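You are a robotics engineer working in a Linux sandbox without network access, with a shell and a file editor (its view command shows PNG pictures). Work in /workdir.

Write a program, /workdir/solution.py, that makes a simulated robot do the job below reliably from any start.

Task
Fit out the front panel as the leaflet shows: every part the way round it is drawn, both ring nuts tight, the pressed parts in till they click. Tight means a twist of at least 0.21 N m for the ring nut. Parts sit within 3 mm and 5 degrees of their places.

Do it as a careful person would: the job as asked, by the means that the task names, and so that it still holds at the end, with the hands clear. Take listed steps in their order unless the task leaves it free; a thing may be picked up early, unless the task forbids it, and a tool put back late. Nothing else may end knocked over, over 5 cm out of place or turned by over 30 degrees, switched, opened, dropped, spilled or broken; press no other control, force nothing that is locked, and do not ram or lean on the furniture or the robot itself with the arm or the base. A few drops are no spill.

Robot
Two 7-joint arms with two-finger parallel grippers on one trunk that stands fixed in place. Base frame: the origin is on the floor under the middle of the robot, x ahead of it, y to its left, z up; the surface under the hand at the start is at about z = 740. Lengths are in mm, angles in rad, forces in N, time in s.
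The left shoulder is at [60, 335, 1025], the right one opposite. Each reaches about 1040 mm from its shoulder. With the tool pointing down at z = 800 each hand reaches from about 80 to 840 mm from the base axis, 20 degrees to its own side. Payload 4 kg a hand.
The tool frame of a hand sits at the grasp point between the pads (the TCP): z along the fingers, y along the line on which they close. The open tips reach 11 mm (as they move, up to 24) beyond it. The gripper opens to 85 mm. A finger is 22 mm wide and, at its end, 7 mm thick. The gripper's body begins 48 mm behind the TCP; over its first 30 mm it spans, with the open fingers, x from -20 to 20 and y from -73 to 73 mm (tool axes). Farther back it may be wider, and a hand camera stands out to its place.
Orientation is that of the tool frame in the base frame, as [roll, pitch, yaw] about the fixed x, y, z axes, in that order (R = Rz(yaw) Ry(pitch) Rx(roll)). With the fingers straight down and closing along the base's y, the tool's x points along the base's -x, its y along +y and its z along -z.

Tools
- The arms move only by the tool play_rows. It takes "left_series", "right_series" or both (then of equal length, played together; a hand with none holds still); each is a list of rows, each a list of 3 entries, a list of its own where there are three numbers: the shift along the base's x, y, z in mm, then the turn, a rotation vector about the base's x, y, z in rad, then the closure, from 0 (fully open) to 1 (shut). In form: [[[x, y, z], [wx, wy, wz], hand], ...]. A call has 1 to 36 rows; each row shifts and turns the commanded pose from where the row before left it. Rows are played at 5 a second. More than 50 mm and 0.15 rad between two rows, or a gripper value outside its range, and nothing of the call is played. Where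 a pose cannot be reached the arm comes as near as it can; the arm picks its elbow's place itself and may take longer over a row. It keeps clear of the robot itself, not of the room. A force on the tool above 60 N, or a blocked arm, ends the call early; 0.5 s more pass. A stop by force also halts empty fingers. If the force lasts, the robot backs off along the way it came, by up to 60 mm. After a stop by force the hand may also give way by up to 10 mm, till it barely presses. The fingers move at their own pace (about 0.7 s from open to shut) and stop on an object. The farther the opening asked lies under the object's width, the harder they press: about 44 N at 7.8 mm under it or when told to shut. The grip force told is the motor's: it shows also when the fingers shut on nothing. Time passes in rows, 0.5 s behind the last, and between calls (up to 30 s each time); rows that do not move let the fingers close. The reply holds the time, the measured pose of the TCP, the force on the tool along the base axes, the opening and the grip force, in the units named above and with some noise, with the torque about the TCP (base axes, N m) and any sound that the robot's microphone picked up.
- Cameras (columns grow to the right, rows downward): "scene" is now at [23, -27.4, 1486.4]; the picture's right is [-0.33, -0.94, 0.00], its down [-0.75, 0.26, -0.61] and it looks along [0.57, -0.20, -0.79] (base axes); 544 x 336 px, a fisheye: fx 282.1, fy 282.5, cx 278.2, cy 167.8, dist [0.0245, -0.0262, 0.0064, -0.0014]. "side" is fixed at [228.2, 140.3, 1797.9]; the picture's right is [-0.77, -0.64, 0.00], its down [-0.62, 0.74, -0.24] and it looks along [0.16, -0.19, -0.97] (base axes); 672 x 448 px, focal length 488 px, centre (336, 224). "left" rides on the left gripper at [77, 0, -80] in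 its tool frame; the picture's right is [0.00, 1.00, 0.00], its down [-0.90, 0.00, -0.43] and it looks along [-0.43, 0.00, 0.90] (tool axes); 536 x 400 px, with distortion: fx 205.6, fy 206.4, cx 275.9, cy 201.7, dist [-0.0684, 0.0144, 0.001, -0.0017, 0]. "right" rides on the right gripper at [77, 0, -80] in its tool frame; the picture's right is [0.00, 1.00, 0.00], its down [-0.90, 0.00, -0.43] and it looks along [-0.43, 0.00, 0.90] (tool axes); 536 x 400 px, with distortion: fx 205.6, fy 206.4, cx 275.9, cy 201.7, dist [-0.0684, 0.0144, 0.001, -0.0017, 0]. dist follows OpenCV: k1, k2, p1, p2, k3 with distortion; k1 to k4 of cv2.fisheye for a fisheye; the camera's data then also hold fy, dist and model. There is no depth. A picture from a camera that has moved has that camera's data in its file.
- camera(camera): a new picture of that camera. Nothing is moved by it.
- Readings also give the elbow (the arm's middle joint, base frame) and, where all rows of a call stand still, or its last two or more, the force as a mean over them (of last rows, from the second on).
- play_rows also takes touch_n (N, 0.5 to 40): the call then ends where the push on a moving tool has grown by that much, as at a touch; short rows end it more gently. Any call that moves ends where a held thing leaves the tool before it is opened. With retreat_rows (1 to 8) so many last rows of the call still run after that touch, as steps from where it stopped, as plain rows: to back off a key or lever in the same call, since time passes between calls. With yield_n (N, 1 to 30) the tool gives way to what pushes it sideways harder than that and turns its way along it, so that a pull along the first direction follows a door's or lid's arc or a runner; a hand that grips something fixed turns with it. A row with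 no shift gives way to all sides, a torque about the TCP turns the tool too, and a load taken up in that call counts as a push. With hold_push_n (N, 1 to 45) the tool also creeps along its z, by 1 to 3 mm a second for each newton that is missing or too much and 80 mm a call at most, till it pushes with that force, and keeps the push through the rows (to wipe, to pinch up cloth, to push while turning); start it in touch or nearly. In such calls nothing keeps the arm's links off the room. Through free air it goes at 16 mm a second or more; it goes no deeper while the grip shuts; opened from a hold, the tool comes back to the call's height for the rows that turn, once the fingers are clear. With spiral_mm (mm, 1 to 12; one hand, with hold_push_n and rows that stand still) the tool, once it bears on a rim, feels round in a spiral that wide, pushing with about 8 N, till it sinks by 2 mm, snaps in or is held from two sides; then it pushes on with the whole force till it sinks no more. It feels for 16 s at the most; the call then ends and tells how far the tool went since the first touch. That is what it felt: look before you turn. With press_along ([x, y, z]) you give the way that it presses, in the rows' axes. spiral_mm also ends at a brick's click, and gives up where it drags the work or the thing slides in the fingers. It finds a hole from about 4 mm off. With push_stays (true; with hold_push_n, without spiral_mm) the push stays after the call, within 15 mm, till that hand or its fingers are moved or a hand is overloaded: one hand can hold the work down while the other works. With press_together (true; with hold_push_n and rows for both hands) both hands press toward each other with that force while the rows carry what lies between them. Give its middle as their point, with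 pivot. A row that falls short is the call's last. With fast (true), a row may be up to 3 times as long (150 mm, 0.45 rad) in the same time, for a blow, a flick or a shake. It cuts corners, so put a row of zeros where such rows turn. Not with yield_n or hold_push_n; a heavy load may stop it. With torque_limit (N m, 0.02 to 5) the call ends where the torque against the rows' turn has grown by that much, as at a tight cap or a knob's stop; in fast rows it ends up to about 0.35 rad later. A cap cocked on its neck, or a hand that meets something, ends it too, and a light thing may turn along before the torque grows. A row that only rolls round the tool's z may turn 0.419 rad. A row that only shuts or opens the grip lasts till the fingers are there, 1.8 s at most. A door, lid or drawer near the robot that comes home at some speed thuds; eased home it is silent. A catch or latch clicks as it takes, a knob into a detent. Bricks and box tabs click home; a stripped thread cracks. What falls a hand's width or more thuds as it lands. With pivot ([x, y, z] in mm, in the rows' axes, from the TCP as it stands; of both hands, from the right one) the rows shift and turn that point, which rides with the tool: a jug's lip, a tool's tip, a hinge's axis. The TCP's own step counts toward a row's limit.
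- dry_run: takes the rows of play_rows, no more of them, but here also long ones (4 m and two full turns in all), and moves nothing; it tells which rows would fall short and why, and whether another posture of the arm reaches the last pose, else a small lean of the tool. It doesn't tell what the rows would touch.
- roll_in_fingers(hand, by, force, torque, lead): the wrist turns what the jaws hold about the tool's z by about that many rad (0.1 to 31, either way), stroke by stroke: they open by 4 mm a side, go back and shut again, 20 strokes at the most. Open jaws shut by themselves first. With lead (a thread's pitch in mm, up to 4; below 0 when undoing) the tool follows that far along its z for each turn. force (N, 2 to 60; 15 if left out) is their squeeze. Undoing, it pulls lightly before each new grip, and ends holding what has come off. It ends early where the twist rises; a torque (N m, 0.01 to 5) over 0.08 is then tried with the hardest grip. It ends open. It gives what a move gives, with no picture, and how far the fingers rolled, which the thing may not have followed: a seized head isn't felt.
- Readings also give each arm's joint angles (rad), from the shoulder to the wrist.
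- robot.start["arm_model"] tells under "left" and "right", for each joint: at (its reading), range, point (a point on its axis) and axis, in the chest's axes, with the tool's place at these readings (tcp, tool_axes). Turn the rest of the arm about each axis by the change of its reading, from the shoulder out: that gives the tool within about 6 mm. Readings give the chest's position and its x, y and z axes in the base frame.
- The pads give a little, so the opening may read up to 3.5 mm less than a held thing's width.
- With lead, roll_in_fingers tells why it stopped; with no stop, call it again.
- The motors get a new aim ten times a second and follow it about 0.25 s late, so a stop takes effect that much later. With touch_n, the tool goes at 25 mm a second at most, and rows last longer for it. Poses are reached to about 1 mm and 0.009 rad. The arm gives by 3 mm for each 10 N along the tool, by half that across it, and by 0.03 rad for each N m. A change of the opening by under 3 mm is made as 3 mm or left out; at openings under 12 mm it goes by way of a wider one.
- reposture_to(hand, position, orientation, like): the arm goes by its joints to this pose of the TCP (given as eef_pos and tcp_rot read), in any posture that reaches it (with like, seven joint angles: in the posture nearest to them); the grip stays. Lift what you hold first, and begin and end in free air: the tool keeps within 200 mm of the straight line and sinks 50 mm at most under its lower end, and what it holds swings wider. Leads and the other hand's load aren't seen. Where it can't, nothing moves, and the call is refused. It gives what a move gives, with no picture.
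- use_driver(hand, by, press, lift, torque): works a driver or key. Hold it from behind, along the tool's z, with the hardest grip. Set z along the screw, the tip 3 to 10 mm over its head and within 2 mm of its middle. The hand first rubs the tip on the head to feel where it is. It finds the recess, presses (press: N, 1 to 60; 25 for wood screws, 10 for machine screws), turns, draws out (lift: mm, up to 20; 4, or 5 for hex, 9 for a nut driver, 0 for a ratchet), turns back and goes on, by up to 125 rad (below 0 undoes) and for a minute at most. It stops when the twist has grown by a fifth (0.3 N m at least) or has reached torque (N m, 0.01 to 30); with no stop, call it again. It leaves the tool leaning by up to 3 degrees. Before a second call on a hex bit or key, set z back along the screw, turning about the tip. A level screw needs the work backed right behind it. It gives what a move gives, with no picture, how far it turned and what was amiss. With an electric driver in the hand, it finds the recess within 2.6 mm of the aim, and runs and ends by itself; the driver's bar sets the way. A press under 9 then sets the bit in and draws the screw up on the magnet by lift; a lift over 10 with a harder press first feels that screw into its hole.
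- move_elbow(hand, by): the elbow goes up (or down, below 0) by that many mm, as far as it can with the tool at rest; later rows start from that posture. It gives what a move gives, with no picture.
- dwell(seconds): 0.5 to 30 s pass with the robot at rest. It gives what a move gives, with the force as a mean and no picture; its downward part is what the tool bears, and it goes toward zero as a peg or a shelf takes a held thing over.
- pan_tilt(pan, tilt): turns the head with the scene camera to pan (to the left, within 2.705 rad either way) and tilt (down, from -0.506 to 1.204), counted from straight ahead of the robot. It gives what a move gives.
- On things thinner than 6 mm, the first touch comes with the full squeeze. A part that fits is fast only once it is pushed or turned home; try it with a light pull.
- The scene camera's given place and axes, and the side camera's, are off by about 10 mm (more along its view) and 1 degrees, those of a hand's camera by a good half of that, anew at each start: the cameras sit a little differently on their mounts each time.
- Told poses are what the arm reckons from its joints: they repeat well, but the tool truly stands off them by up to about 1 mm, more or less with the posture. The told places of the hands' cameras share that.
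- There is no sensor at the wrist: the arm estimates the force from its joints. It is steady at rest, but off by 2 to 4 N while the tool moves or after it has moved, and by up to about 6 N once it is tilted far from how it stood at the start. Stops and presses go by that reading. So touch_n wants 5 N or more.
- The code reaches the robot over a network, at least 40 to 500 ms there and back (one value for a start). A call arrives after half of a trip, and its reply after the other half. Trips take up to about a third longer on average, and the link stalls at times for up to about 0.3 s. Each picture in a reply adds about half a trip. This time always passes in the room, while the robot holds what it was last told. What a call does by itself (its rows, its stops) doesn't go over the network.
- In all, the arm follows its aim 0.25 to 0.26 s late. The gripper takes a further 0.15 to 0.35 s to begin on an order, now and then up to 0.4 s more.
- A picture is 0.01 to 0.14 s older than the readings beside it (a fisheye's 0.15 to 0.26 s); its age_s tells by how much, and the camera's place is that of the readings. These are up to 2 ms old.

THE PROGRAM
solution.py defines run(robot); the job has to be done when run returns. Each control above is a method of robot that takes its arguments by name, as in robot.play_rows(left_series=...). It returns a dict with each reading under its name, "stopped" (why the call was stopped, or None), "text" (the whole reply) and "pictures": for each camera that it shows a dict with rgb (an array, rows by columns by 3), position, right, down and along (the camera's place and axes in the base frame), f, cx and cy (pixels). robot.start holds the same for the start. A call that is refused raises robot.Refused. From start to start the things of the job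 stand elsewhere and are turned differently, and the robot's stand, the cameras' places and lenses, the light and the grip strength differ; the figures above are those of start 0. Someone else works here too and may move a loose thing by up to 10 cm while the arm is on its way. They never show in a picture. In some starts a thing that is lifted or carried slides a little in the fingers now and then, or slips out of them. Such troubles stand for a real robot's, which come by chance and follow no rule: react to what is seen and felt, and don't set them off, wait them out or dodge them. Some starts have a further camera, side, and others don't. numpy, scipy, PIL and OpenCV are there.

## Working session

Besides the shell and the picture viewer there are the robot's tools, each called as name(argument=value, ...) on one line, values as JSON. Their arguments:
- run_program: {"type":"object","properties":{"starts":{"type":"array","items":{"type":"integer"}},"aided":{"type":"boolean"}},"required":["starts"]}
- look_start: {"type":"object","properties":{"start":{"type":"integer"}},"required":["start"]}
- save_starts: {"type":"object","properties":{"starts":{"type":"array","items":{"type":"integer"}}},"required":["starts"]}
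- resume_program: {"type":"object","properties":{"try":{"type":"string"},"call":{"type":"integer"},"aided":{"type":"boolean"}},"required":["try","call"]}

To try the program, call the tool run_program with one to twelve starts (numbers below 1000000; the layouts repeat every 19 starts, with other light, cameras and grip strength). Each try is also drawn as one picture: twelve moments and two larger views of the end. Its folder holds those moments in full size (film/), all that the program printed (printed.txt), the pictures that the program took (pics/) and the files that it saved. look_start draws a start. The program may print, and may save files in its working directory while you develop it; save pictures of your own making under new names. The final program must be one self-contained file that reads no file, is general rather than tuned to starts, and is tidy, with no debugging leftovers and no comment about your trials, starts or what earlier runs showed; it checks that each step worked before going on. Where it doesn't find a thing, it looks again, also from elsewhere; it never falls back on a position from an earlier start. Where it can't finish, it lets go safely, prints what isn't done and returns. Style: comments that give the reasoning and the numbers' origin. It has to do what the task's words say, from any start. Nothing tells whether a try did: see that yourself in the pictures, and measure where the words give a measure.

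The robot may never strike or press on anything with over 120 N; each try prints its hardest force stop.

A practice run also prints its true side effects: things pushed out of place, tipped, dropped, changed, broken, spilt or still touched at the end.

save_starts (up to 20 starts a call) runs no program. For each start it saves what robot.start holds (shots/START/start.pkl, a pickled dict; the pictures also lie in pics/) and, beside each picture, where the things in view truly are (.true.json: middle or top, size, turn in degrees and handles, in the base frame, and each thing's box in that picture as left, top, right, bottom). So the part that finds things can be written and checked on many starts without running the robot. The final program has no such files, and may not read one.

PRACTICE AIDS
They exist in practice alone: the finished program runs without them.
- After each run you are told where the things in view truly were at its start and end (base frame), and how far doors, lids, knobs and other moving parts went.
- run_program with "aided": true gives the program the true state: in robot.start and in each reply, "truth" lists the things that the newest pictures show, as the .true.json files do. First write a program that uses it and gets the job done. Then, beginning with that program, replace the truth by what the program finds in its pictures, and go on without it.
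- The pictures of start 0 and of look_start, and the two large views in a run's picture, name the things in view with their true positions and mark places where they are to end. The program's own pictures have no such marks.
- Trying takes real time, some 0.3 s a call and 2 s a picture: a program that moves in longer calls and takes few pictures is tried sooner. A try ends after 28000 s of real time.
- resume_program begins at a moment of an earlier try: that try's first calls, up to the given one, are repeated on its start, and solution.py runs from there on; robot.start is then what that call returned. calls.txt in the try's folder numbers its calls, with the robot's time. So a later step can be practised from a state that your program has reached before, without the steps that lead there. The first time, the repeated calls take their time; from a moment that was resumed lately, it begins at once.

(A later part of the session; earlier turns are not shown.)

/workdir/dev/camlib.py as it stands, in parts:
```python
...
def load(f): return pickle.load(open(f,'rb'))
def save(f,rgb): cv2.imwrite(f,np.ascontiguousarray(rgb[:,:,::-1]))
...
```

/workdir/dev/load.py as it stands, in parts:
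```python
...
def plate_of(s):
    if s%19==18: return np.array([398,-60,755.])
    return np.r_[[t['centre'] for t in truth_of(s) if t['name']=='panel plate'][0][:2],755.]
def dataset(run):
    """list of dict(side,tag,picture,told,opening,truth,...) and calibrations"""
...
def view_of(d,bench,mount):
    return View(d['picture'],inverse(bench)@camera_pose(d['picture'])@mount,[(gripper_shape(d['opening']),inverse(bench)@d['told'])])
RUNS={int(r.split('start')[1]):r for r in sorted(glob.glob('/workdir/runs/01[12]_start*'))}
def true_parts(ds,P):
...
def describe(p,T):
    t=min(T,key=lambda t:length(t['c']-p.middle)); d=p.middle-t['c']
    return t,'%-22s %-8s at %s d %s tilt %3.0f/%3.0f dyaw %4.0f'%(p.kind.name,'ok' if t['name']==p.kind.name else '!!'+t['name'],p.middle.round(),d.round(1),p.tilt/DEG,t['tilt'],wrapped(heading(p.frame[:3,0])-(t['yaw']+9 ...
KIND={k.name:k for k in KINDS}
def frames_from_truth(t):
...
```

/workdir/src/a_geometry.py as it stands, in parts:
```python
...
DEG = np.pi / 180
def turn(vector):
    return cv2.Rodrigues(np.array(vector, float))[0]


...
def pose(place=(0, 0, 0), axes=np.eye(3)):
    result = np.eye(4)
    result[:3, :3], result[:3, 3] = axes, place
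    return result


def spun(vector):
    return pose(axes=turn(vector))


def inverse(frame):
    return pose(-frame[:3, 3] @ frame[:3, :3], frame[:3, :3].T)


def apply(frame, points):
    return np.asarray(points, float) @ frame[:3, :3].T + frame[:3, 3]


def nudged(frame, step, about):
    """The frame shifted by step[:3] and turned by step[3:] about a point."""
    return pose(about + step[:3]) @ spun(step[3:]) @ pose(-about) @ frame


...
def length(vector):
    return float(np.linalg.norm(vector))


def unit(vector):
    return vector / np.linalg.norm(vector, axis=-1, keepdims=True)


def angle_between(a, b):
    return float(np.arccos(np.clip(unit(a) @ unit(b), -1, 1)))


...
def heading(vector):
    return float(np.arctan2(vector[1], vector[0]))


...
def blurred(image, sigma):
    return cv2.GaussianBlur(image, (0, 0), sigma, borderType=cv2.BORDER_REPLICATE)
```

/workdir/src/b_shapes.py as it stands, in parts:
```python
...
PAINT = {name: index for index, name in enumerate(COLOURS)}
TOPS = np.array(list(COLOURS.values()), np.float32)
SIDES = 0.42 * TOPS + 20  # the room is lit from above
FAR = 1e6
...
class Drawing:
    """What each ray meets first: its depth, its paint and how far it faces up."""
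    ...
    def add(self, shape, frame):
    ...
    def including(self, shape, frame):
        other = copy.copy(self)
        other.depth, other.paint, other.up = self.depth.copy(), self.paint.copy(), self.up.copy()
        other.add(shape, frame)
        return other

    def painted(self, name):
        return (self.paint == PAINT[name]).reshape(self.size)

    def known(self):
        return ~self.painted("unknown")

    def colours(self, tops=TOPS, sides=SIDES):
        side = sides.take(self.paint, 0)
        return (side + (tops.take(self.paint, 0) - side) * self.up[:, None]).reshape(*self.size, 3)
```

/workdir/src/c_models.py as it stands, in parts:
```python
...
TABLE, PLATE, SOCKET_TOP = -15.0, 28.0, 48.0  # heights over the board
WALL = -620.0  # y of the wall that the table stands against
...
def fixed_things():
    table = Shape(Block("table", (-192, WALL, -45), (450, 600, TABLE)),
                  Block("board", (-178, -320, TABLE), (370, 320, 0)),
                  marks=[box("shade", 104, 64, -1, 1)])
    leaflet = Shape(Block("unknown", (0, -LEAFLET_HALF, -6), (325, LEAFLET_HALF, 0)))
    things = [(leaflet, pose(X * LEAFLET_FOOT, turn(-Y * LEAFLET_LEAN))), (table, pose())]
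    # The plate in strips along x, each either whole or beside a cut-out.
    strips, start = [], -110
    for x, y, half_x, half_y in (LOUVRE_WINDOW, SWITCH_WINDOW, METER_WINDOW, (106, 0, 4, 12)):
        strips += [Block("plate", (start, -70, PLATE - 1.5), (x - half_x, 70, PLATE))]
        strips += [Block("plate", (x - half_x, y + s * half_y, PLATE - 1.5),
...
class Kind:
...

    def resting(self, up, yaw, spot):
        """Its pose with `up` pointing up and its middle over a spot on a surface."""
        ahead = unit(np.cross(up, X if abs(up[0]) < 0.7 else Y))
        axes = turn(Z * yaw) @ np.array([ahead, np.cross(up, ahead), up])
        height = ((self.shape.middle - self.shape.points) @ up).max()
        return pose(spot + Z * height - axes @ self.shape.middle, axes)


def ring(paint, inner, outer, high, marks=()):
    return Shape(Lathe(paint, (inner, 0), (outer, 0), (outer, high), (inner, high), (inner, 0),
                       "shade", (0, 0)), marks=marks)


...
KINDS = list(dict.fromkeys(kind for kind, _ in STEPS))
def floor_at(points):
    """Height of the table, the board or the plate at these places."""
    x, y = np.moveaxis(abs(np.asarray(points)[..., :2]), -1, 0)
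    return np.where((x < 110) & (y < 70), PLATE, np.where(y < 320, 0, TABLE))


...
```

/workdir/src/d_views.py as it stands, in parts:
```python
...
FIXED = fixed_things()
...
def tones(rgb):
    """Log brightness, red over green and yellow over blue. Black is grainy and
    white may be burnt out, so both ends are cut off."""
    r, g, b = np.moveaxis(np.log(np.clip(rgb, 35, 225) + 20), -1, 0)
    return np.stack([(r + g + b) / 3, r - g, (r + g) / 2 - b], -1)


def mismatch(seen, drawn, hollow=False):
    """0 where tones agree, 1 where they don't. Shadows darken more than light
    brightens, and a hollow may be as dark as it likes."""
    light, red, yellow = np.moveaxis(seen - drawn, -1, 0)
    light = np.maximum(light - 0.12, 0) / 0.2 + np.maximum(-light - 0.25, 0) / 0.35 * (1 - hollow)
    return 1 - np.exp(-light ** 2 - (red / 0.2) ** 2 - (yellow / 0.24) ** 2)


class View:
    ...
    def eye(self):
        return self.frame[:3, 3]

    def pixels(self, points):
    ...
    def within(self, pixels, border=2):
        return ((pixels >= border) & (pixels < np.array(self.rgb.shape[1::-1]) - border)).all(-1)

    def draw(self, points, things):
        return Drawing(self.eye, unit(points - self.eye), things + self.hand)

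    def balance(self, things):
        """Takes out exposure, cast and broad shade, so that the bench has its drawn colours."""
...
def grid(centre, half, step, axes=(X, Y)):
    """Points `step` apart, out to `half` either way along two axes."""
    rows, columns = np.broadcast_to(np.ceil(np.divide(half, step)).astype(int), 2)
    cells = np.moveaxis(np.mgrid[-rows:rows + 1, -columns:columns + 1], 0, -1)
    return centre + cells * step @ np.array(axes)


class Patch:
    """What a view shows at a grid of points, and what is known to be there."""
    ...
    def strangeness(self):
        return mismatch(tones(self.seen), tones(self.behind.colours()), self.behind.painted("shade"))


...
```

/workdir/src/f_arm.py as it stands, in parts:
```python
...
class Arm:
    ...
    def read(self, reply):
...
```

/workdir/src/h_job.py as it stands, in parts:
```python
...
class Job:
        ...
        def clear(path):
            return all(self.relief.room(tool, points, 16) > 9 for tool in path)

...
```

```bash
cd /workdir; cat > src/e2_finding.py <<'E'


# --------------------------------------------------------------------------
# Finding the parts.
# --------------------------------------------------------------------------
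# How far a fit may take a part from its first guess: three shifts, three turns.
RESTING = np.array([6, 6, 0.3, 0.004, 0.004, 0.5])
LEANING = np.array([6, 6, 6, 0.4, 0.4, 0.5])
# For the quick search each paint has two shades: of sides and of tops.
SHADES = tones(np.stack([0.8 * SIDES + 0.2 * TOPS, 0.1 * SIDES + 0.9 * TOPS], 1).reshape(-1, 3))


class Part:
    def __init__(self, kind, frame):
        self.kind, self.frame = kind, frame

    @property
    def middle(self):
        return apply(self.frame, self.kind.shape.middle)

    @property
    def tilt(self):
        return angle_between(self.frame[:3, 2], Z)

    def settled(self):
        """The nearest pose in which it rests flat on the floor under it."""
        kind, up = self.kind, self.frame[2, :3]
        about = turn(Z * heading(up) * kind.round)
        rest = max((about @ rest for rest in kind.rests), key=lambda rest: rest @ up)
        axes = self.frame[:3, :3] @ turn(unit(np.cross(rest, up) + 1e-12) * angle_between(rest, up))
        return kind.lying(axes, np.r_[self.middle[:2], floor_at(self.middle)])


class Study:
    """Views of the space round one part, for comparing poses of it with them."""

    def __init__(self, part, views, things, fine):
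        self.shape, self.patches = part.kind.shape, []
        for view in views:
            along = unit(part.middle - view.eye)
            across = unit(np.cross(view.frame[:3, 1], along))
            pixel = length(part.middle - view.eye) / view.focal[0]
            step = max(pixel / 2.5, self.shape.radius / 50) * (1 if fine else 2.2)
            points = grid(part.middle, self.shape.radius + 5, step, (across, np.cross(along, across)))
            patch = Patch(view, points, things)
            # The drawing gets the lens's blur of some 0.7 pixels on top of the smoothing.
            smooth = 1.2 if fine else 1.6
            patch.step, patch.along, patch.blur = step, along, np.hypot(smooth, 0.7 * pixel / step)
            patch.smooth = blurred(patch.seen, smooth)
            self.patches.append(patch)

    def adapt(self, patch, frame):
        """Weighs the pixels near the part, and lets each paint take its colour from them."""
        drawing = patch.behind.including(self.shape, frame)
        own = (drawing.depth < patch.behind.depth).reshape(drawing.size).astype(np.float32)
        usable = blurred((patch.inside & drawing.known()).astype(np.float32), patch.blur)
        patch.weight = np.minimum(8 * blurred(own, 2 / patch.step), 1) * np.clip(10 * usable - 9, 0, 1)
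        used = np.unique(drawing.paint)
        shares = np.array([blurred(((drawing.paint == paint) * side).reshape(drawing.size), patch.blur)
                           for side in (drawing.up, 1 - drawing.up) for paint in used])
        shares = shares.reshape(len(shares), -1)
        usual = np.vstack([TOPS[used], SIDES[used]])
        weighted = shares * patch.weight.ravel()
        change = np.linalg.solve(weighted @ shares.T + np.eye(len(usual)) * 2 / patch.step ** 2,
                                 weighted @ (patch.smooth.reshape(-1, 3) - shares.T @ usual))
        patch.paints = np.array([TOPS, SIDES])
        patch.paints[:, used] = (usual + change).reshape(2, -1, 3)

    def errors(self, patch, frame):
        """Picture less drawing, without the slow changes that soft shadows make."""
        drawn = blurred(patch.behind.including(self.shape, frame).colours(*patch.paints), patch.blur)
        error = (patch.smooth - drawn) * patch.weight[..., None]
        return (error - blurred(error, 3 * patch.blur) * patch.weight[..., None]).ravel()

    def fit(self, frame, spread, axes=np.eye(3), rounds=8):
        """Gauss-Newton steps. `spread` is along and about `axes`."""
        first, middle, total = frame, apply(frame, self.shape.middle), np.zeros(6)
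        both = np.kron(np.eye(2), axes)
        prior = both @ np.diag(1.0 / spread ** 2) @ both.T
        for _ in range(rounds):
            stiffness, pull = prior.copy(), -prior @ total
            for patch in self.patches:
                self.adapt(patch, frame)
                errors = self.errors(patch, frame)
                nudges = np.repeat([1, 1.6 / self.shape.radius], 3) * patch.step
                slopes = np.array([self.errors(patch, nudged(frame, step, middle + total[:3])) - errors
                                   for step in np.diag(nudges)]) / nudges[:, None]
                weighted = slopes * patch.step ** 2 / (300 + errors ** 2)
                # However clear a view, its camera is only good to 0.3 mm, and
                # the part's size in it tells little of its distance.
                doubt = np.diag([0.3 ** 2] * 3 + [0.015 ** 2] * 3)
                doubt[:3, :3] += 6 ** 2 * np.outer(patch.along, patch.along)
                soften = np.linalg.inv(np.eye(6) + weighted @ slopes.T @ doubt)
                stiffness += soften @ weighted @ slopes.T
                pull -= soften @ weighted @ errors
            step = np.linalg.solve(stiffness, pull) * 1.2
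            total += step
            frame = nudged(first, total, middle)
            if length(step[:3]) + length(step[3:]) * self.shape.radius < 0.15 * self.patches[0].step:
                break
        return frame

    def misfit(self, frame):
        total = 0
        for patch in self.patches:
            self.adapt(patch, frame)
            total += np.log1p(self.errors(patch, frame) ** 2 / 300).sum() * patch.step ** 2
        return total

    def evidence(self, frame):
        """The area that this pose explains better than the bench without the part
        does, in square mm per view, and that as a share of the area it covers."""
        gained = covered = 0
        for patch in self.patches:
            drawing = patch.behind.including(self.shape, frame)
            own = (drawing.depth < patch.behind.depth).reshape(drawing.size) & patch.inside
            own &= patch.behind.known()
            drawn = tones(blurred(drawing.colours(), patch.blur / 2))
            gain = patch.strangeness() - mismatch(tones(patch.seen), drawn, drawing.painted("shade"))
            gained += gain[own].sum() * patch.step ** 2
            covered += own.sum() * patch.step ** 2
        return gained / len(self.patches), gained / max(covered, 20)


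def best_views(views, spot, things, count=3):
    """The views that show the space over a spot most freely and from nearest."""
    points = grid(spot + Z * 6, 14, 7).reshape(-1, 3)
    scores = []
    for view in views:
        drawing, reach = view.draw(points, things), np.linalg.norm(points - view.eye, axis=1)
        free = view.within(view.pixels(points)) & drawing.known() & (drawing.depth > reach - 25)
        scores.append(free.mean() ** 2 * (view.eye[2] - spot[2]) / reach.mean() ** 2)
    return [views[index] for index in np.argsort(scores)[::-1][:count]
            if scores[index] > 0.3 * max(scores)]


def search(views, spot, things, kinds):
    """Slides every kind, in each way that it can lie, over the floor round a
    spot. Gives (area explained, part, spread) for the best of each way."""
    found, scenes = [], {}
    for kind in kinds:
        step = 1.2 if kind.shape.radius < 35 else 3.0
        if step not in scenes:
            scenes[step] = []
            for view in views:
                patch = Patch(view, grid(spot + Z * 8, 48 * step, step), things)
                behind, seen = patch.behind, tones(patch.seen)
                height = (view.eye[2] + behind.depth * behind.rays[:, 2]).reshape(behind.size)
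                free = patch.inside & behind.known() & (height < spot[2] + 22)
                strange = patch.strangeness()
                gains = [np.float32(free * (strange - mismatch(seen, shade, index // 2 == PAINT["shade"])))
                         for index, shade in enumerate(SHADES)]
                scenes[step].append((behind, gains))
        size, reach = int(1.4 * kind.shape.radius / step), 13
        # Boxes may also stand aslant, caught on an edge.
        aslant = [] if kind.round else [unit(Z + 0.45 * side) for side in (X, -X, Y, -Y)]
        for way, up in enumerate(kind.rests + aslant):
            best = 0, None
            for yaw in np.arange(1 if kind.round and abs(up[2]) == 1 else 18) * 20 * DEG:
                frame, score = kind.resting(up, yaw, spot), 0
                for behind, gains in scenes[step]:
                    middle = behind.size[0] // 2
                    inner, outer = (slice(middle - n, middle + n + 1) for n in (size, size + reach))
                    rays = behind.rays.reshape(*behind.size, 3)[inner, inner]
                    drawing = Drawing(behind.eye, rays, [(kind.shape, frame)])
                    shades = (2 * drawing.paint + (drawing.up > 0.6)).reshape(drawing.size)
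                    for shade in np.unique(shades[shades > 1]):
                        score += cv2.matchTemplate(gains[shade][outer, outer],
                                                   np.float32(shades == shade), cv2.TM_CCORR)
                area = np.max(score) * step ** 2 / len(views)
                if area > best[0]:
                    shift = (np.array(np.unravel_index(score.argmax(), score.shape)) - reach) * step
                    best = area, Part(kind, pose((*shift, 0)) @ frame)
            found.append((*best, RESTING if way < len(kind.rests) else LEANING))
    return found


def examine(views, spot, things):
    """The part that best explains what is seen at a spot, if any does."""
    views = best_views(views, spot, things)
    floors = np.unique(floor_at(grid(spot, 8, 8))) if views else []
    guesses = [guess for floor in floors
               for guess in search(views, np.r_[spot[:2], floor], things, KINDS)]
    guesses.sort(key=lambda guess: -guess[0])
    results = []
    for area, part, spread in guesses[:6]:
        if area > max(30, 0.75 * guesses[0][0]):
            study = Study(part, views, things, fine=False)
            part.frame = study.fit(part.frame, spread, rounds=5)
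            area, share = study.evidence(part.frame)
            # A free pose always fits a little better, so it has to win by a tenth.
            results.append((area * (1 if spread is RESTING else 0.9), share, part))
    area, share, part = max(results, key=lambda result: result[0], default=(0, 0, None))
    if part:
        part.info = area, share, [(r[2].kind.name[:8], round(r[2].tilt / DEG), round(r[0])) for r in results]
    return part if area > 40 and share > 0.3 else None


def find_parts(views, centre, half, things):
    """Examines each place in a region that doesn't look like the things known."""
    points = grid(centre * (1, 1, 0), half, 2.0)
    points[..., 2] = floor_at(points) + 5
    patches = [Patch(view, points, things) for view in views]
    # Steep views from near count most.
    trusts = [patch.inside * (np.maximum(view.eye[2] - points[..., 2], 0) ** 2
                              / ((points - view.eye) ** 2).sum(-1) ** 1.5) ** 2
              for view, patch in zip(views, patches)]

    def strange_cells():
        total = weight = 0
        for patch, trust in zip(patches, trusts):
            paint = patch.behind.paint.reshape(trust.shape).astype(np.uint8)
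            plain = (paint > 0) & (cv2.morphologyEx(paint, cv2.MORPH_GRADIENT, None) == 0)
            weight = weight + trust * plain
            total = total + trust * plain * patch.strangeness()
        return blurred(total / (weight + 2e-7), 1.5)

    parts, strange = [], strange_cells()
    unexamined = np.ones(strange.shape, bool)
    for _ in range(45):
        strange = strange * unexamined
        if strange.max() < 0.45:
            break
        # Deep inside a blob lies the middle of its largest part.
        blobs = (strange > 0.4).astype(np.uint8)
        depth = blurred(cv2.distanceTransform(blobs, cv2.DIST_L2, 3), 1.5) * blobs
        spot = points[np.unravel_index(depth.argmax(), depth.shape)] - Z * 5
        part = examine(views, spot, things + [(part.kind.shape, part.frame) for part in parts])
        unexamined &= np.linalg.norm((points - spot)[..., :2], axis=2) > 9
        DEBUG.append((spot, strange.copy(), part))
        if part:
            parts.append(part)
            local, shape = apply(inverse(part.frame), points), part.kind.shape
            unexamined &= ~((local > shape.low - 4) & (local < shape.high + 4)).all(-1)
            for patch in patches:
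                patch.behind.add(shape, part.frame)
            strange = strange_cells()
    return parts


def best_turn(study, kind, frame):
    """The part turned about its own axis so that its markings fit best."""
    # The ticks of a scale are 4 degrees wide.
    angles = np.arange(0, 360, 4.5 if kind.round else 180) if kind.keyed else [0]
    return min((frame @ spun(Z * angle * DEG) for angle in angles), key=study.misfit)


def refine(part, views, things):
    """Settles a loose part's pose by the fine detail of near views."""
    study = Study(part, views, things, fine=True)
    free = study.fit(part.frame, LEANING, rounds=6)
    free = study.fit(best_turn(study, part.kind, free), LEANING)
    flat = study.fit(Part(part.kind, free).settled(), RESTING)
    part.frame = free if study.misfit(free) < 0.85 * study.misfit(flat) else flat
    part.info2 = study.misfit(free) / study.misfit(flat), angle_between(free[2, :3], flat[2, :3]) / DEG, (apply(free, part.kind.shape.middle) - apply(flat, part.kind.shape.middle))[2], study.evidence(part.frame)[1]
DEBUG = []
E
python - <<'E'
f='/workdir/src/c_models.py'
s=open(f).read()
a=s.index('    def resting(self'); b=s.index('def ring(')
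s=s[:a]+'''    def lying(self, axes, spot):
        """Its pose with these axes, touching a surface, its middle over a spot on that."""
        height = ((self.shape.middle - self.shape.points) @ axes[2]).max()
        return pose(spot + Z * height - axes @ self.shape.middle, axes)

    def resting(self, up, yaw, spot):
        ahead = unit(np.cross(up, X if abs(up[0]) < 0.7 else Y))
        return self.lying(turn(Z * yaw) @ np.array([ahead, np.cross(up, ahead), up]), spot)


'''+s[b:]
open(f,'w').write(s)
E
cat > dev/t10.py <<'E'
exec(open('dev/load.py').read())
CAL=load('dev/cal.pkl'); verbose=len(sys.argv)==2
for s in map(int,sys.argv[1:]):
    D,_=dataset(RUNS[s]); ds=[d for d in D if d['tag']!='close']; t=time.time()
    views=[view_of(d,*CAL[s,d['side']]) for d in ds]
    for v in views: v.balance(FIXED)
    t1=time.time(); DEBUG.clear(); parts=find_parts(views,np.array([-10.,0,0]),(182,480),FIXED); T=true_parts(ds,plate_of(s))
    print('start',s,'%.1f %.1fs'%(t1-t,time.time()-t1),len(parts),'examined',len(DEBUG),'rejected',[sp[:2].round().astype(int).tolist() for sp,_,p in DEBUG if not p]); used=[]
    for p in parts:
        t,txt=describe(p,T); used.append(id(t)); i=p.info
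        if verbose or '!!' in txt or length(p.middle-t['c'])>2.5 or abs(p.tilt/DEG-t['tilt'])>8 or i[1]<.55: print('  ',txt,'| %.0f %.2f'%(i[0],i[1]),i[2][:4])
    print('   missing',[(t['name'],t['c'].round().tolist()) for t in T if id(t) not in used],flush=True)
    save(f'dev/found{s}.pkl',[(p.kind.name,p.frame) for p in parts]) if 0 else pickle.dump([(p.kind.name,p.frame) for p in parts],open(f'dev/found{s}.pkl','wb'))
    cv2.imwrite(f'v/m{s}.png',cv2.resize(np.vstack([DEBUG[0][1],DEBUG[-1][1]])[:,::-1]*255,None,fx=2,fy=2))
E
export OMP_NUM_THREADS=1; (python dev/t10.py 0 > /tmp/o0 2>&1 &  python dev/t10.py 8 > /tmp/o8 2>&1; wait); cat /tmp/o0 /tmp/o8
```

```text
start 0 0.4 147.6s 19 examined 45 rejected [[-156, 204], [-146, 188], [-154, 222], [-170, 214], [-162, 188], [-74, -40], [-74, 40], [-142, 204], [-180, 202], [-182, 222], [-182, -300], [-192, -254], [-192, -268], [-192, -240], [-182, -220], [-192, -208], [-192, -144], [-192, -166], [-182, -132], [-182, -108], [-192, -40], [-192, -96], [-192, -64], [-182, -28], [-192, 36], [-192, -16]]
   vent louvre            ok       at [ 77. 160.  10.] d [0.8 1.  0.2] tilt   0/  0 dyaw    0 | 2977 0.47 [('vent lou', 0, 2977)]
   blue scale ring        ok       at [  70. -234.    4.] d [ 0.1  0.1 -0.1] tilt 180/  0 dyaw   31 | 619 0.78 [('blue sca', 180, 619), ('blue sca', 0, 592)]
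   red insulating ring    ok       at [ -82. -222.    5.] d [ 0.2 -0.   0.5] tilt   0/  0 dyaw  -22 | 411 0.57 [('red insu', 0, 411)]
   black insulating ring  ok       at [ -78. -162.    5.] d [ 0.4 -0.4  0.6] tilt   1/  0 dyaw  178 | 622 0.83 [('black in', 1, 622)]
   ring nut               ok       at [   5. -285.    5.] d [0.3 0.2 0.2] tilt   0/  0 dyaw  -96 | 370 0.57 [('ring nut', 0, 370)]
   ring nut               ok       at [ -75. -285.    5.] d [-0.1  0.1  0.1] tilt   0/  0 dyaw  -92 | 544 0.81 [('ring nut', 0, 544)]
   white scale ring       ok       at [  85. -145.    4.] d [-0.2  0.1 -0. ] tilt 180/  0 dyaw  -90 | 438 0.55 [('white sc', 180, 438), ('white sc', 0, 412)]
   rocker switch          ok       at [ 16. 274.   7.] d [ 0.3 -1.2  0.1] tilt  85/ 85 dyaw    3 | 443 0.77 [('rocker s', 85, 443), ('rocker s', 85, 427), ('rocker s', 86, 320), ('rocker s', 85, 298)]
   pointer knob           ok       at [-41. 106.   9.] d [ 0.3 -0.6  0.9] tilt   0/  0 dyaw -103 | 203 0.45 [('pointer ', 0, 203), ('pointer ', 180, 112)]
   pointer knob           ok       at [  55. -352.   -6.] d [ 0.2 -0.6  0.8] tilt 180/180 dyaw -138 | 357 0.85 [('pointer ', 180, 357), ('pointer ', 90, 195), ('rocker s', 170, 211)]
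   dust cap               ok       at [-146.   98.    8.] d [ 0.7 -0.4 -0.3] tilt  90/ 90 dyaw  111 | 219 0.76 [('dust cap', 90, 219), ('dust cap', 180, 177)]
   yellow lamp            ok       at [ 49. -99.   7.] d [0.1 0.7 0.5] tilt  90/ 90 dyaw  -86 | 191 0.70 [('yellow l', 90, 191)]
   dust cap               ok       at [-112.  334.   -7.] d [ 0.9 -0.  -0.4] tilt  90/ 90 dyaw  -91 | 232 0.82 [('dust cap', 90, 232), ('dust cap', 180, 176), ('dust cap', 0, 164)]
   green lamp             ok       at [-63. 370.  -9.] d [ 0.1 -0.8  0.4] tilt  90/ 90 dyaw -148 | 191 0.70 [('green la', 90, 191)]
   white scale ring       !!red insulating ring at [-180. -260.   15.] d [-97.7 -38.4  11.3] tilt  90/  0 dyaw   77 | 109 0.41 [('white sc', 90, 109)]
   white scale ring       !!red insulating ring at [-179. -210.   15.] d [-97.1  11.9  11.3] tilt  90/  0 dyaw  133 | 88 0.31 [('white sc', 90, 88)]
   white scale ring       !!black insulating ring at [-180. -168.   16.] d [-102.3   -6.2   11.7] tilt  90/  0 dyaw  -66 | 91 0.33 [('white sc', 90, 91)]
   white scale ring       !!black insulating ring at [-182.  -67.   16.] d [-103.5   94.7   11.6] tilt  90/  0 dyaw  -83 | 75 0.31 [('white sc', 90, 75)]
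   white scale ring       !!dust cap at [-181.   10.   15.] d [-34.3 -87.8   7.3] tilt  90/ 90 dyaw   56 | 85 0.35 [('white sc', 90, 85)]
   missing [('current meter', [-153.0, 205.0, 13.0])]
[ WARN:0@148.505] global loadsave.cpp:1063 imwrite_ Unsupported depth image for selected encoder is fallbacked to CV_8U.
start 8 0.4 157.7s 24 examined 45 rejected [[-156, 338], [-138, 360], [-74, -40], [-72, 42], [-138, 316], [-122, 354], [-150, 352], [24, -324], [-154, 324], [-192, -182], [-192, 2], [-192, -220], [-192, -140], [-192, -96], [-192, -54], [-192, -16], [-182, 12], [-182, 36], [-192, 78], [-192, 126], [-192, 110]]
   vent louvre            ok       at [ 67. 147.  10.] d [ 0. -0. -0.] tilt   0/  0 dyaw   -0 | 4355 0.73 [('vent lou', 0, 4355), ('vent lou', 14, 3357), ('vent lou', 18, 3005), ('vent lou', 180, 3298)]
   rocker switch          !!current meter at [-130.  335.   -8.] d [  5.   -2.3 -15.3] tilt  85/ 24 dyaw  -83 | 305 0.53 [('black in', 0, 272), ('black in', 90, 290), ('rocker s', 85, 305), ('rocker s', 85, 305)]
   blue scale ring        ok       at [ 105. -222.    4.] d [-0.  -0.2 -0. ] tilt 180/  0 dyaw   81 | 674 0.84 [('blue sca', 180, 674), ('blue sca', 0, 660)]
   red insulating ring    ok       at [ -75. -215.    5.] d [-0.1 -0.2  0.5] tilt   0/  0 dyaw  -90 | 505 0.69 [('red insu', 0, 505)]
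   ring nut               ok       at [  19. -303.    5.] d [-0.3 -0.2  0.3] tilt   0/  0 dyaw  -22 | 414 0.64 [('ring nut', 0, 414)]
   black insulating ring  ok       at [ -75. -146.    4.] d [-0.1 -0.5  0.3] tilt   0/  0 dyaw  -89 | 532 0.87 [('black in', 0, 532), ('rocker s', 86, 427), ('rocker s', 85, 433)]
   ring nut               ok       at [ -75. -297.    5.] d [-0.2 -0.1  0.1] tilt   0/  0 dyaw  -34 | 537 0.80 [('ring nut', 0, 537)]
   white scale ring       ok       at [  85. -145.    4.] d [-0.1 -0.2  0.1] tilt 180/  0 dyaw  -83 | 439 0.54 [('white sc', 180, 439), ('white sc', 0, 434)]
   rocker switch          ok       at [-33. 337.  -1.] d [-0.5 -2.   1.8] tilt 170/170 dyaw    5 | 292 0.70 [('rocker s', 170, 292), ('pointer ', 180, 274), ('rocker s', 86, 240), ('rocker s', 86, 226)]
   pointer knob           ok       at [  36. -350.   -6.] d [-0.1 -0.2  0.9] tilt   0/  0 dyaw    5 | 280 0.65 [('pointer ', 0, 280)]
   pointer knob           ok       at [-149. -258.    9.] d [ 0.3 -0.7  0.8] tilt   0/  0 dyaw  146 | 232 0.51 [('pointer ', 0, 232)]
   yellow lamp            ok       at [  -5. -110.    6.] d [-0.4 -0.1  0.4] tilt  90/ 90 dyaw -121 | 208 0.76 [('yellow l', 90, 208)]
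   dust cap               ok       at [ 24. 327.  -4.] d [ 1.8 -3.8 -0.5] tilt 180/180 dyaw   36 | 122 0.66 [('dust cap', 180, 122), ('dust cap', 0, 101), ('green la', 180, 80), ('yellow l', 180, 72)]
   dust cap               ok       at [-161.   76.    8.] d [ 0.2 -1.3 -0.3] tilt  90/ 90 dyaw  -95 | 202 0.69 [('dust cap', 90, 202), ('dust cap', 180, 150)]
   green lamp             ok       at [-152.   32.    6.] d [ 0.7 -1.2  0.2] tilt  90/ 90 dyaw -175 | 155 0.58 [('green la', 90, 155)]
   rocker switch          !!vent louvre at [86. 81.  7.] d [ 19.4 -66.1  -2.8] tilt  85/  0 dyaw   74 | 219 0.53 [('black in', 0, 180), ('rocker s', 85, 219), ('rocker s', 86, 208), ('rocker s', 85, 194)]
   white scale ring       !!pointer knob at [-178. -220.   16.] d [-29.1  36.7   7.8] tilt  91/  0 dyaw -120 | 89 0.30 [('white sc', 91, 89)]
   white scale ring       !!pointer knob at [-179. -182.   16.] d [-30.1  74.6   7.6] tilt  90/  0 dyaw  -98 | 98 0.35 [('white sc', 90, 98)]
   white scale ring       !!black insulating ring at [-181. -140.   16.] d [-105.7    4.9   11.8] tilt  90/  0 dyaw  -73 | 102 0.37 [('white sc', 90, 102)]
   white scale ring       !!black insulating ring at [-180. -102.   16.] d [-105.3   42.7   11.7] tilt  90/  0 dyaw   24 | 89 0.34 [('white sc', 90, 89)]
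   white scale ring       !!green lamp at [-181.  -59.   15.] d [-28.3 -91.7   9.5] tilt  90/ 90 dyaw   59 | 86 0.37 [('white sc', 90, 86)]
   white scale ring       !!green lamp at [-180.  -22.   16.] d [-27.5 -54.7  10.1] tilt  90/ 90 dyaw   66 | 76 0.30 [('white sc', 90, 76)]
   white scale ring       !!dust cap at [-180.  107.   16.] d [-19.1  29.7   7.8] tilt  90/ 90 dyaw  128 | 98 0.35 [('white sc', 90, 98)]
   white scale ring       !!dust cap at [-181.   72.   16.] d [-19.7  -5.3   7.6] tilt  90/ 90 dyaw  145 | 85 0.33 [('white sc', 90, 85)]
   missing []
[ WARN:0@158.619] global loadsave.cpp:1063 imwrite_ Unsupported depth image for selected encoder is fallbacked to CV_8U.
```

```bash
cd /workdir; cat > dev/t12.py <<'E'
exec(open('dev/load.py').read())
CAL=load('dev/cal.pkl'); rows=[]
for s in map(int,sys.argv[2:]):
    D,_=dataset(RUNS[s]); ds=[d for d in D if d['tag']!='close']
    views=[view_of(d,*CAL[s,d['side']]) for d in ds]
    for v in views: v.balance(FIXED)
    row=[]
    for t in true_parts(ds,plate_of(s)):
        if not any(w in t['name'] for w in sys.argv[1].split(',')): continue
        k=KIND[t['name']]; F=frames_from_truth(t); p=Part(k,F[0]); bv=best_views(views,p.middle*(1,1,0),FIXED); st=Study(p,bv,FIXED,False)
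        f=max(F,key=lambda f:st.evidence(f)[0]); print(s,t['name'],t['c'],st.evidence(f),[int(length(v.eye-p.middle)) for v in bv])
        for q in (st.patches*3)[:3]:
            d=q.behind.including(k.shape,f); dr=blurred(d.colours(),q.blur/2); m=mismatch(tones(q.seen),tones(dr),d.painted('shade'))
            row.append(np.vstack([cv2.resize(im,(90,90),interpolation=cv2.INTER_NEAREST) for im in(q.seen,dr,np.float32(np.dstack([m,q.strangeness(),0*m])*255))]))
    rows.append(np.hstack((row+[row[0]*0]*15)[:15]))
save('v/a.png',np.clip(np.vstack(rows),0,255).astype('u1'))
E
export OMP_NUM_THREADS=1; python dev/t12.py meter,louvre,knob,red 0 8 2
```

```text
0 red insulating ring [ -82. -222.    4.] (np.float64(318.2106703129638), np.float64(0.5383068810155767)) [224, 274, 279]
0 vent louvre [ 76. 159.  10.] (np.float64(2800.241335099112), np.float64(0.45847078790959034)) [236, 248, 253]
0 current meter [-153.  205.   13.] (np.float64(880.0367620788232), np.float64(0.5323260403089608)) [228, 262, 288]
0 pointer knob [  55. -351.   -7.] (np.float64(359.43117854828245), np.float64(0.8492377798151596)) [238, 265]
0 pointer knob [-41. 107.   8.] (np.float64(205.714096864107), np.float64(0.4578200106975936)) [212, 204, 214]
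8 red insulating ring [ -75. -215.    4.] (np.float64(401.491774603642), np.float64(0.6837891825902164)) [226, 275, 281]
8 vent louvre [ 67. 147.  10.] (np.float64(4347.773010861137), np.float64(0.7192662163992389)) [236, 254, 235]
8 current meter [-135.  337.    7.] (np.float64(905.214016754188), np.float64(0.5216031646417859)) [229, 246, 314]
8 pointer knob [-149. -257.    8.] (np.float64(254.72023548094958), np.float64(0.5725953990366235)) [233, 257, 302]
8 pointer knob [  36. -350.   -7.] (np.float64(268.3784615838396), np.float64(0.626385290757192)) [244, 275]
2 red insulating ring [ -75. -215.    4.] (np.float64(432.597524719414), np.float64(0.7271003150967452)) [227, 256, 296]
2 vent louvre [101. 228.  10.] (np.float64(4073.3842182538024), np.float64(0.6708308699963735)) [240, 297, 326]
2 current meter [  6. 341.   6.] (np.float64(1014.4708257918188), np.float64(0.5991893294142436)) [246, 282, 287]
2 pointer knob [  47. -271.    8.] (np.float64(235.44085862356698), np.float64(0.5257285604019446)) [229, 280, 291]
2 pointer knob [-162.  -37.    8.] (np.float64(213.27511701696702), np.float64(0.5241800008236027)) [220, 262, 279]
```

View /workdir/v/a.png

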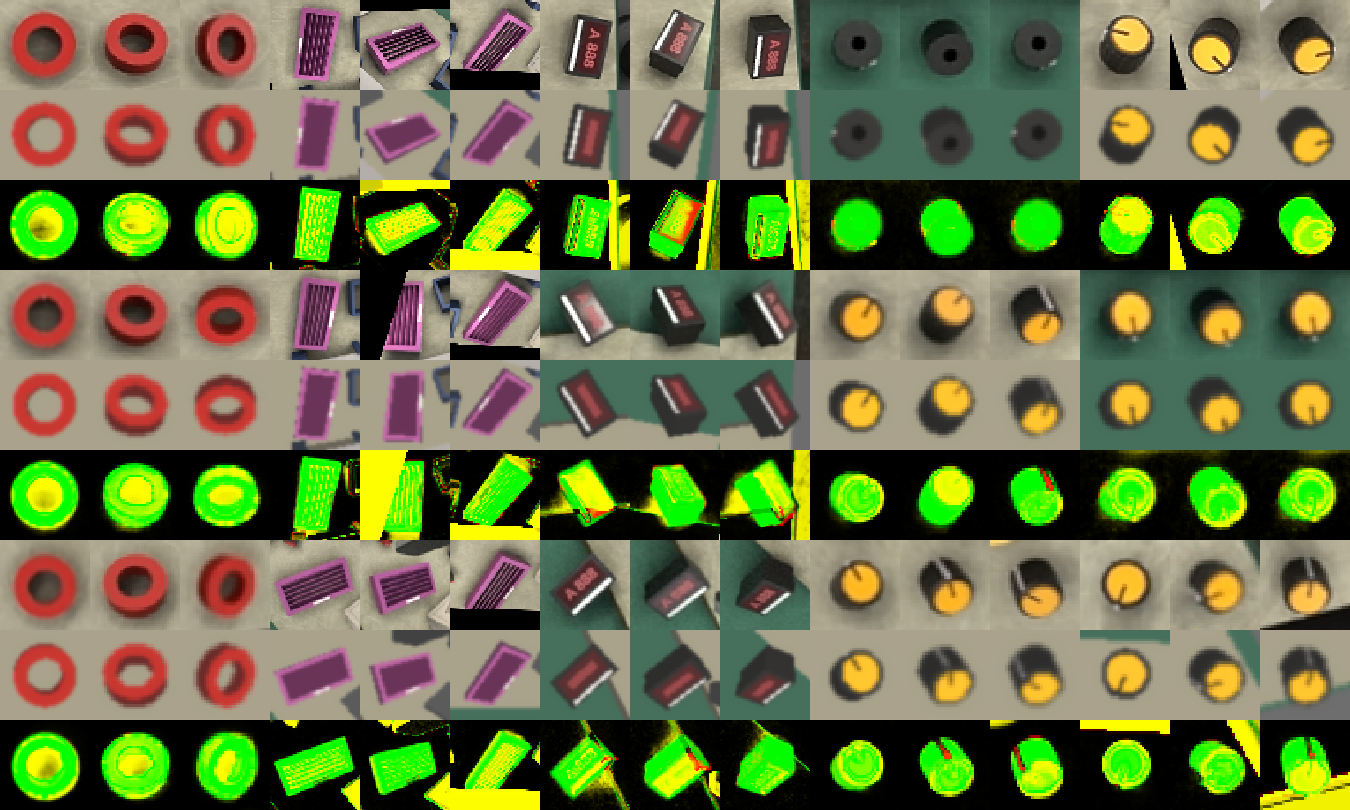

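```bash
cd /workdir; cat > dev/t13.py <<'E'
exec(open('dev/load.py').read())
CAL=load('dev/cal.pkl'); rows=[]
for s in map(int,sys.argv[1:]):
    D,_=dataset(RUNS[s]); ds=[d for d in D if d['tag']!='close']
    views=[view_of(d,*CAL[s,d['side']]) for d in ds]
    pts=grid(np.array([-195.,0,0]),(55,560),1.0); tot=0; w=1e-30
    for v in views:
        v.balance(FIXED); p=Patch(v,pts,[]); ok=p.inside&(p.behind.depth.reshape(p.inside.shape)==FAR)
        t=ok*(1e4/(((pts-v.eye)[...,:2]**2).sum(-1)+900))**5; tot=tot+p.seen*t[...,None]; w=w+t
    im=(tot/w[...,None])[::-1,::-1].copy()
    for x in(-170,-190,-210): im[int(-140-x),::6]=(255,0,0)
    cv2.putText(im,'%d P %s'%(s,plate_of(s)[:2]),(5,15),0,.5,(255,255,0)); rows.append(im)
save('v/a.png',np.clip(np.vstack(rows),0,255).astype('u1'))
E
export OMP_NUM_THREADS=1; python dev/t13.py 0 1 3 8 12 15 18
```

```text
(no output)
```

View /workdir/v/a.png

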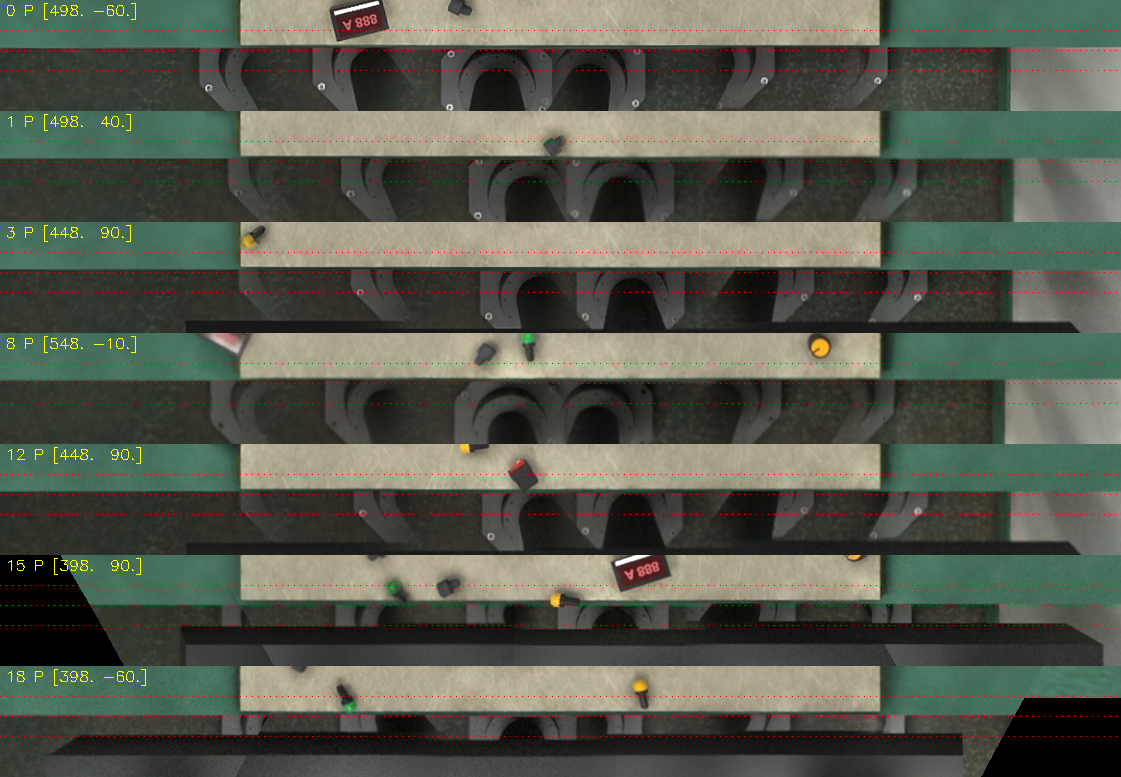

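```bash
cd /workdir; cat > dev/ed.py <<'E'
def sub(f,a,b,n=1):
    f='/workdir/src/'+[x for x in __import__('os').listdir('/workdir/src') if x.startswith(f)][0]
    s=open(f).read(); assert a in s,(f,a); open(f,'w').write(s.replace(a,b) if n==0 else s.replace(a,b,n))
def between(f,a,b,new):
    f='/workdir/src/'+[x for x in __import__('os').listdir('/workdir/src') if x.startswith(f)][0]
    s=open(f).read(); i=s.index(a); j=s.index(b,i) if b else len(s); open(f,'w').write(s[:i]+new+s[j:])
E
python - <<'E'
exec(open('/workdir/dev/ed.py').read())
sub('c_','(-192, WALL, -45)','(-190, WALL, -45)'); sub('c_','(-178, -320, TABLE)','(-185, -320, TABLE)')
sub('d_','''    return 1 - np.exp(-light ** 2 - (red / 0.2) ** 2 - (yellow / 0.24) ** 2)''','''    # Sheen pales strong colours.
    leeway = 0.17 + 0.27 * np.hypot(drawn[..., 1], drawn[..., 2])
    return 1 - np.exp(-light ** 2 - (red ** 2 + yellow ** 2) / leeway ** 2)''')
sub('e2','48 * step','50 * step')
between('e2','            drawn = tones(blurred(drawing.colours(), patch.blur / 2))','            gained +=','''            before, after = (mismatch(tones(patch.smooth), tones(blurred(each.colours(), patch.blur)),
                                      each.painted("shade")) for each in (patch.behind, drawing))
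            gain = before - after
''')
sub('e2','''        aslant = [] if kind.round else''','''        aslant = [] if kind.round else''')
E
sed -i 's/np.array(\[-10.,0,0\]),(182,480)/np.array([-10.,0,0]),(176,480)/' dev/t10.py
export OMP_NUM_THREADS=1; (python dev/t10.py 0 > /tmp/o0 2>&1 &  python dev/t10.py 8 > /tmp/o8 2>&1; wait); cat /tmp/o0 /tmp/o8 | grep -v WARN
```

```text
start 0 0.4 97.0s 15 examined 21 rejected [[-74, 42], [-74, -40], [-12, 240], [-186, 194], [-48, -38], [96, 100]]
   vent louvre            ok       at [ 77. 160.  10.] d [0.9 0.8 0.2] tilt   0/  0 dyaw    0 | 5287 0.84 [('vent lou', 0, 5287), ('vent lou', 180, 4690), ('vent lou', 12, 4290)]
   current meter          ok       at [-153.  205.   13.] d [-0.1 -0.1  0.4] tilt   0/  0 dyaw   -0 | 869 0.53 [('current ', 0, 869)]
   blue scale ring        ok       at [  70. -234.    4.] d [ 0.1  0.1 -0.1] tilt 180/  0 dyaw   31 | 708 0.89 [('blue sca', 180, 708), ('blue sca', 0, 694)]
   red insulating ring    ok       at [ -82. -222.    5.] d [ 0.2 -0.   0.5] tilt   0/  0 dyaw  -23 | 631 0.88 [('red insu', 0, 631)]
   black insulating ring  ok       at [ -78. -162.    5.] d [ 0.4 -0.4  0.6] tilt   1/  0 dyaw  177 | 612 0.82 [('black in', 1, 612)]
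   ring nut               ok       at [   5. -285.    5.] d [ 0.1  0.3 -0.1] tilt   0/  0 dyaw  -91 | 420 0.76 [('ring nut', 0, 420)]
   ring nut               ok       at [ -75. -285.    5.] d [-0.1  0.1  0.1] tilt   0/  0 dyaw  -80 | 594 0.89 [('ring nut', 0, 594)]
   white scale ring       ok       at [  85. -145.    4.] d [-0.2  0.1 -0. ] tilt 180/  0 dyaw  -90 | 365 0.46 [('white sc', 180, 365), ('white sc', 0, 358)]
   rocker switch          ok       at [ 16. 274.   7.] d [ 0.3 -1.2  0.1] tilt  85/ 85 dyaw    3 | 462 0.81 [('rocker s', 85, 462), ('rocker s', 85, 443), ('rocker s', 86, 358), ('rocker s', 85, 325)]
   pointer knob           ok       at [-41. 106.   9.] d [ 0.3 -0.6  0.9] tilt   0/  0 dyaw -104 | 312 0.69 [('pointer ', 0, 312)]
   pointer knob           ok       at [  55. -352.   -6.] d [ 0.4 -0.6  0.8] tilt 180/180 dyaw -139 | 287 0.68 [('pointer ', 180, 287), ('pointer ', 90, 161), ('rocker s', 170, 177)]
   dust cap               ok       at [-146.   98.    8.] d [ 0.7 -0.3 -0.2] tilt  90/ 90 dyaw   44 | 199 0.69 [('dust cap', 90, 199), ('dust cap', 180, 172)]
   yellow lamp            ok       at [ 49. -99.   7.] d [0.1 0.7 0.5] tilt  90/ 90 dyaw -115 | 239 0.88 [('yellow l', 90, 239)]
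   dust cap               ok       at [-112.  334.   -7.] d [ 1.1  0.3 -0.4] tilt  90/ 90 dyaw -105 | 175 0.61 [('dust cap', 90, 175), ('dust cap', 180, 141)]
   green lamp             ok       at [-63. 370.  -9.] d [ 0.1 -0.8  0.3] tilt  90/ 90 dyaw  -77 | 168 0.62 [('green la', 90, 168)]
   missing []
start 8 0.4 232.4s 17 examined 38 rejected [[-74, 42], [-74, -42], [-10, 240], [24, -326], [38, -326], [-48, -38], [116, -326], [-30, -326], [-92, -326], [134, -326], [10, -326], [-126, -326], [104, -326], [-18, -326], [-24, 326], [-154, -326], [-80, -326], [-140, -326], [-42, -326], [50, -326], [66, 80]]
   vent louvre            ok       at [ 67. 147.  10.] d [-0.   0.  -0.1] tilt   0/  0 dyaw   -0 | 5449 0.91 [('vent lou', 0, 5449), ('vent lou', 14, 4469), ('vent lou', 19, 4194), ('vent lou', 180, 4709)]
   current meter          ok       at [-135.  337.    6.] d [ 0.1 -0.  -0.6] tilt  24/ 24 dyaw    3 | 773 0.49 [('current ', 24, 773), ('current ', 25, 585), ('current ', 18, 704), ('current ', 13, 388)]
   blue scale ring        ok       at [ 105. -222.    4.] d [ 0.  -0.3 -0. ] tilt 180/  0 dyaw   81 | 722 0.91 [('blue sca', 180, 722), ('blue sca', 0, 709)]
   red insulating ring    ok       at [ -75. -215.    5.] d [-0.1 -0.2  0.6] tilt   0/  0 dyaw  -82 | 644 0.87 [('red insu', 0, 644)]
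   ring nut               ok       at [  19. -303.    5.] d [-0.3 -0.2  0.3] tilt   0/  0 dyaw  -29 | 499 0.77 [('ring nut', 0, 499)]
   black insulating ring  ok       at [ -75. -146.    4.] d [-0.1 -0.6  0.4] tilt   0/  0 dyaw  -90 | 495 0.81 [('black in', 0, 495), ('rocker s', 86, 412), ('rocker s', 85, 418)]
   ring nut               ok       at [ -75. -297.    5.] d [-0.2 -0.1  0.1] tilt   0/  0 dyaw  -47 | 575 0.86 [('ring nut', 0, 575)]
   white scale ring       ok       at [  85. -145.    4.] d [ 0.1 -0.3  0.1] tilt   0/  0 dyaw  -81 | 398 0.49 [('white sc', 180, 394), ('white sc', 0, 398)]
   pointer knob           ok       at [  36. -350.   -6.] d [-0.1 -0.2  0.9] tilt   0/  0 dyaw   -3 | 371 0.86 [('pointer ', 0, 371)]
   pointer knob           ok       at [-149. -258.    9.] d [ 0.3 -0.7  0.7] tilt   0/  0 dyaw  141 | 339 0.76 [('pointer ', 0, 339)]
   rocker switch          ok       at [-33. 337.  -1.] d [-0.9 -1.9  1.7] tilt 170/170 dyaw    5 | 241 0.58 [('pointer ', 180, 225), ('rocker s', 170, 241), ('rocker s', 85, 152), ('pointer ', 90, 180)]
   yellow lamp            ok       at [  -5. -110.    6.] d [-0.4 -0.1  0.4] tilt  90/ 90 dyaw -140 | 239 0.88 [('yellow l', 90, 239)]
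   dust cap               ok       at [-161.   76.    8.] d [ 0.2 -1.3 -0.3] tilt  90/ 90 dyaw  -75 | 190 0.64 [('dust cap', 90, 190)]
   green lamp             ok       at [-152.   32.    6.] d [ 0.7 -1.2  0.2] tilt  90/ 90 dyaw  150 | 202 0.75 [('green la', 90, 202)]
   dust cap               ok       at [ 24. 327.  -4.] d [ 1.8 -4.1 -0.4] tilt 180/180 dyaw   37 | 90 0.51 [('green la', 180, 67), ('yellow l', 180, 61), ('dust cap', 180, 90)]
   black insulating ring  !!vent louvre at [88. 81.  5.] d [ 21.4 -66.3  -5.4] tilt   0/  0 dyaw   82 | 246 0.60 [('black in', 0, 246), ('rocker s', 85, 199), ('rocker s', 86, 189), ('rocker s', 85, 190)]
   rocker switch          !!current meter at [-128.  327.   -5.] d [  6.6 -10.1 -11.6] tilt  85/ 24 dyaw -148 | 58 0.30 [('rocker s', 16, 30), ('rocker s', 17, 35), ('rocker s', 170, 49), ('pointer ', 90, 50)]
   missing []
```

```bash
cd /workdir; cat > dev/t14.py <<'E'
exec(open('dev/load.py').read())
CAL=load('dev/cal.pkl'); s=int(sys.argv[1])
D,_=dataset(RUNS[s]); ds=[d for d in D if d['tag']!='close']
views=[view_of(d,*CAL[s,d['side']]) for d in ds]
for v in views: v.balance(FIXED)
row=[]
for sp in eval(sys.argv[2]):
    sp=np.r_[sp,0.]; sp[2]=floor_at(sp)
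    for v in (best_views(views,sp,FIXED)*3)[:3]:
        q=Patch(v,grid(sp+Z*5,30,.6),FIXED); m=q.strangeness()
        row.append(np.vstack([q.seen,q.behind.colours(),np.float32(np.dstack([m]*3)*255)]))
save('v/a.png',np.clip(np.hstack(row),0,255).astype('u1'))
E
export OMP_NUM_THREADS=1; python dev/t14.py 8 "[(24,-326),(88,81),(-66,-42),(-10,240),(-24,326)]"
```

```text
(no output)
```

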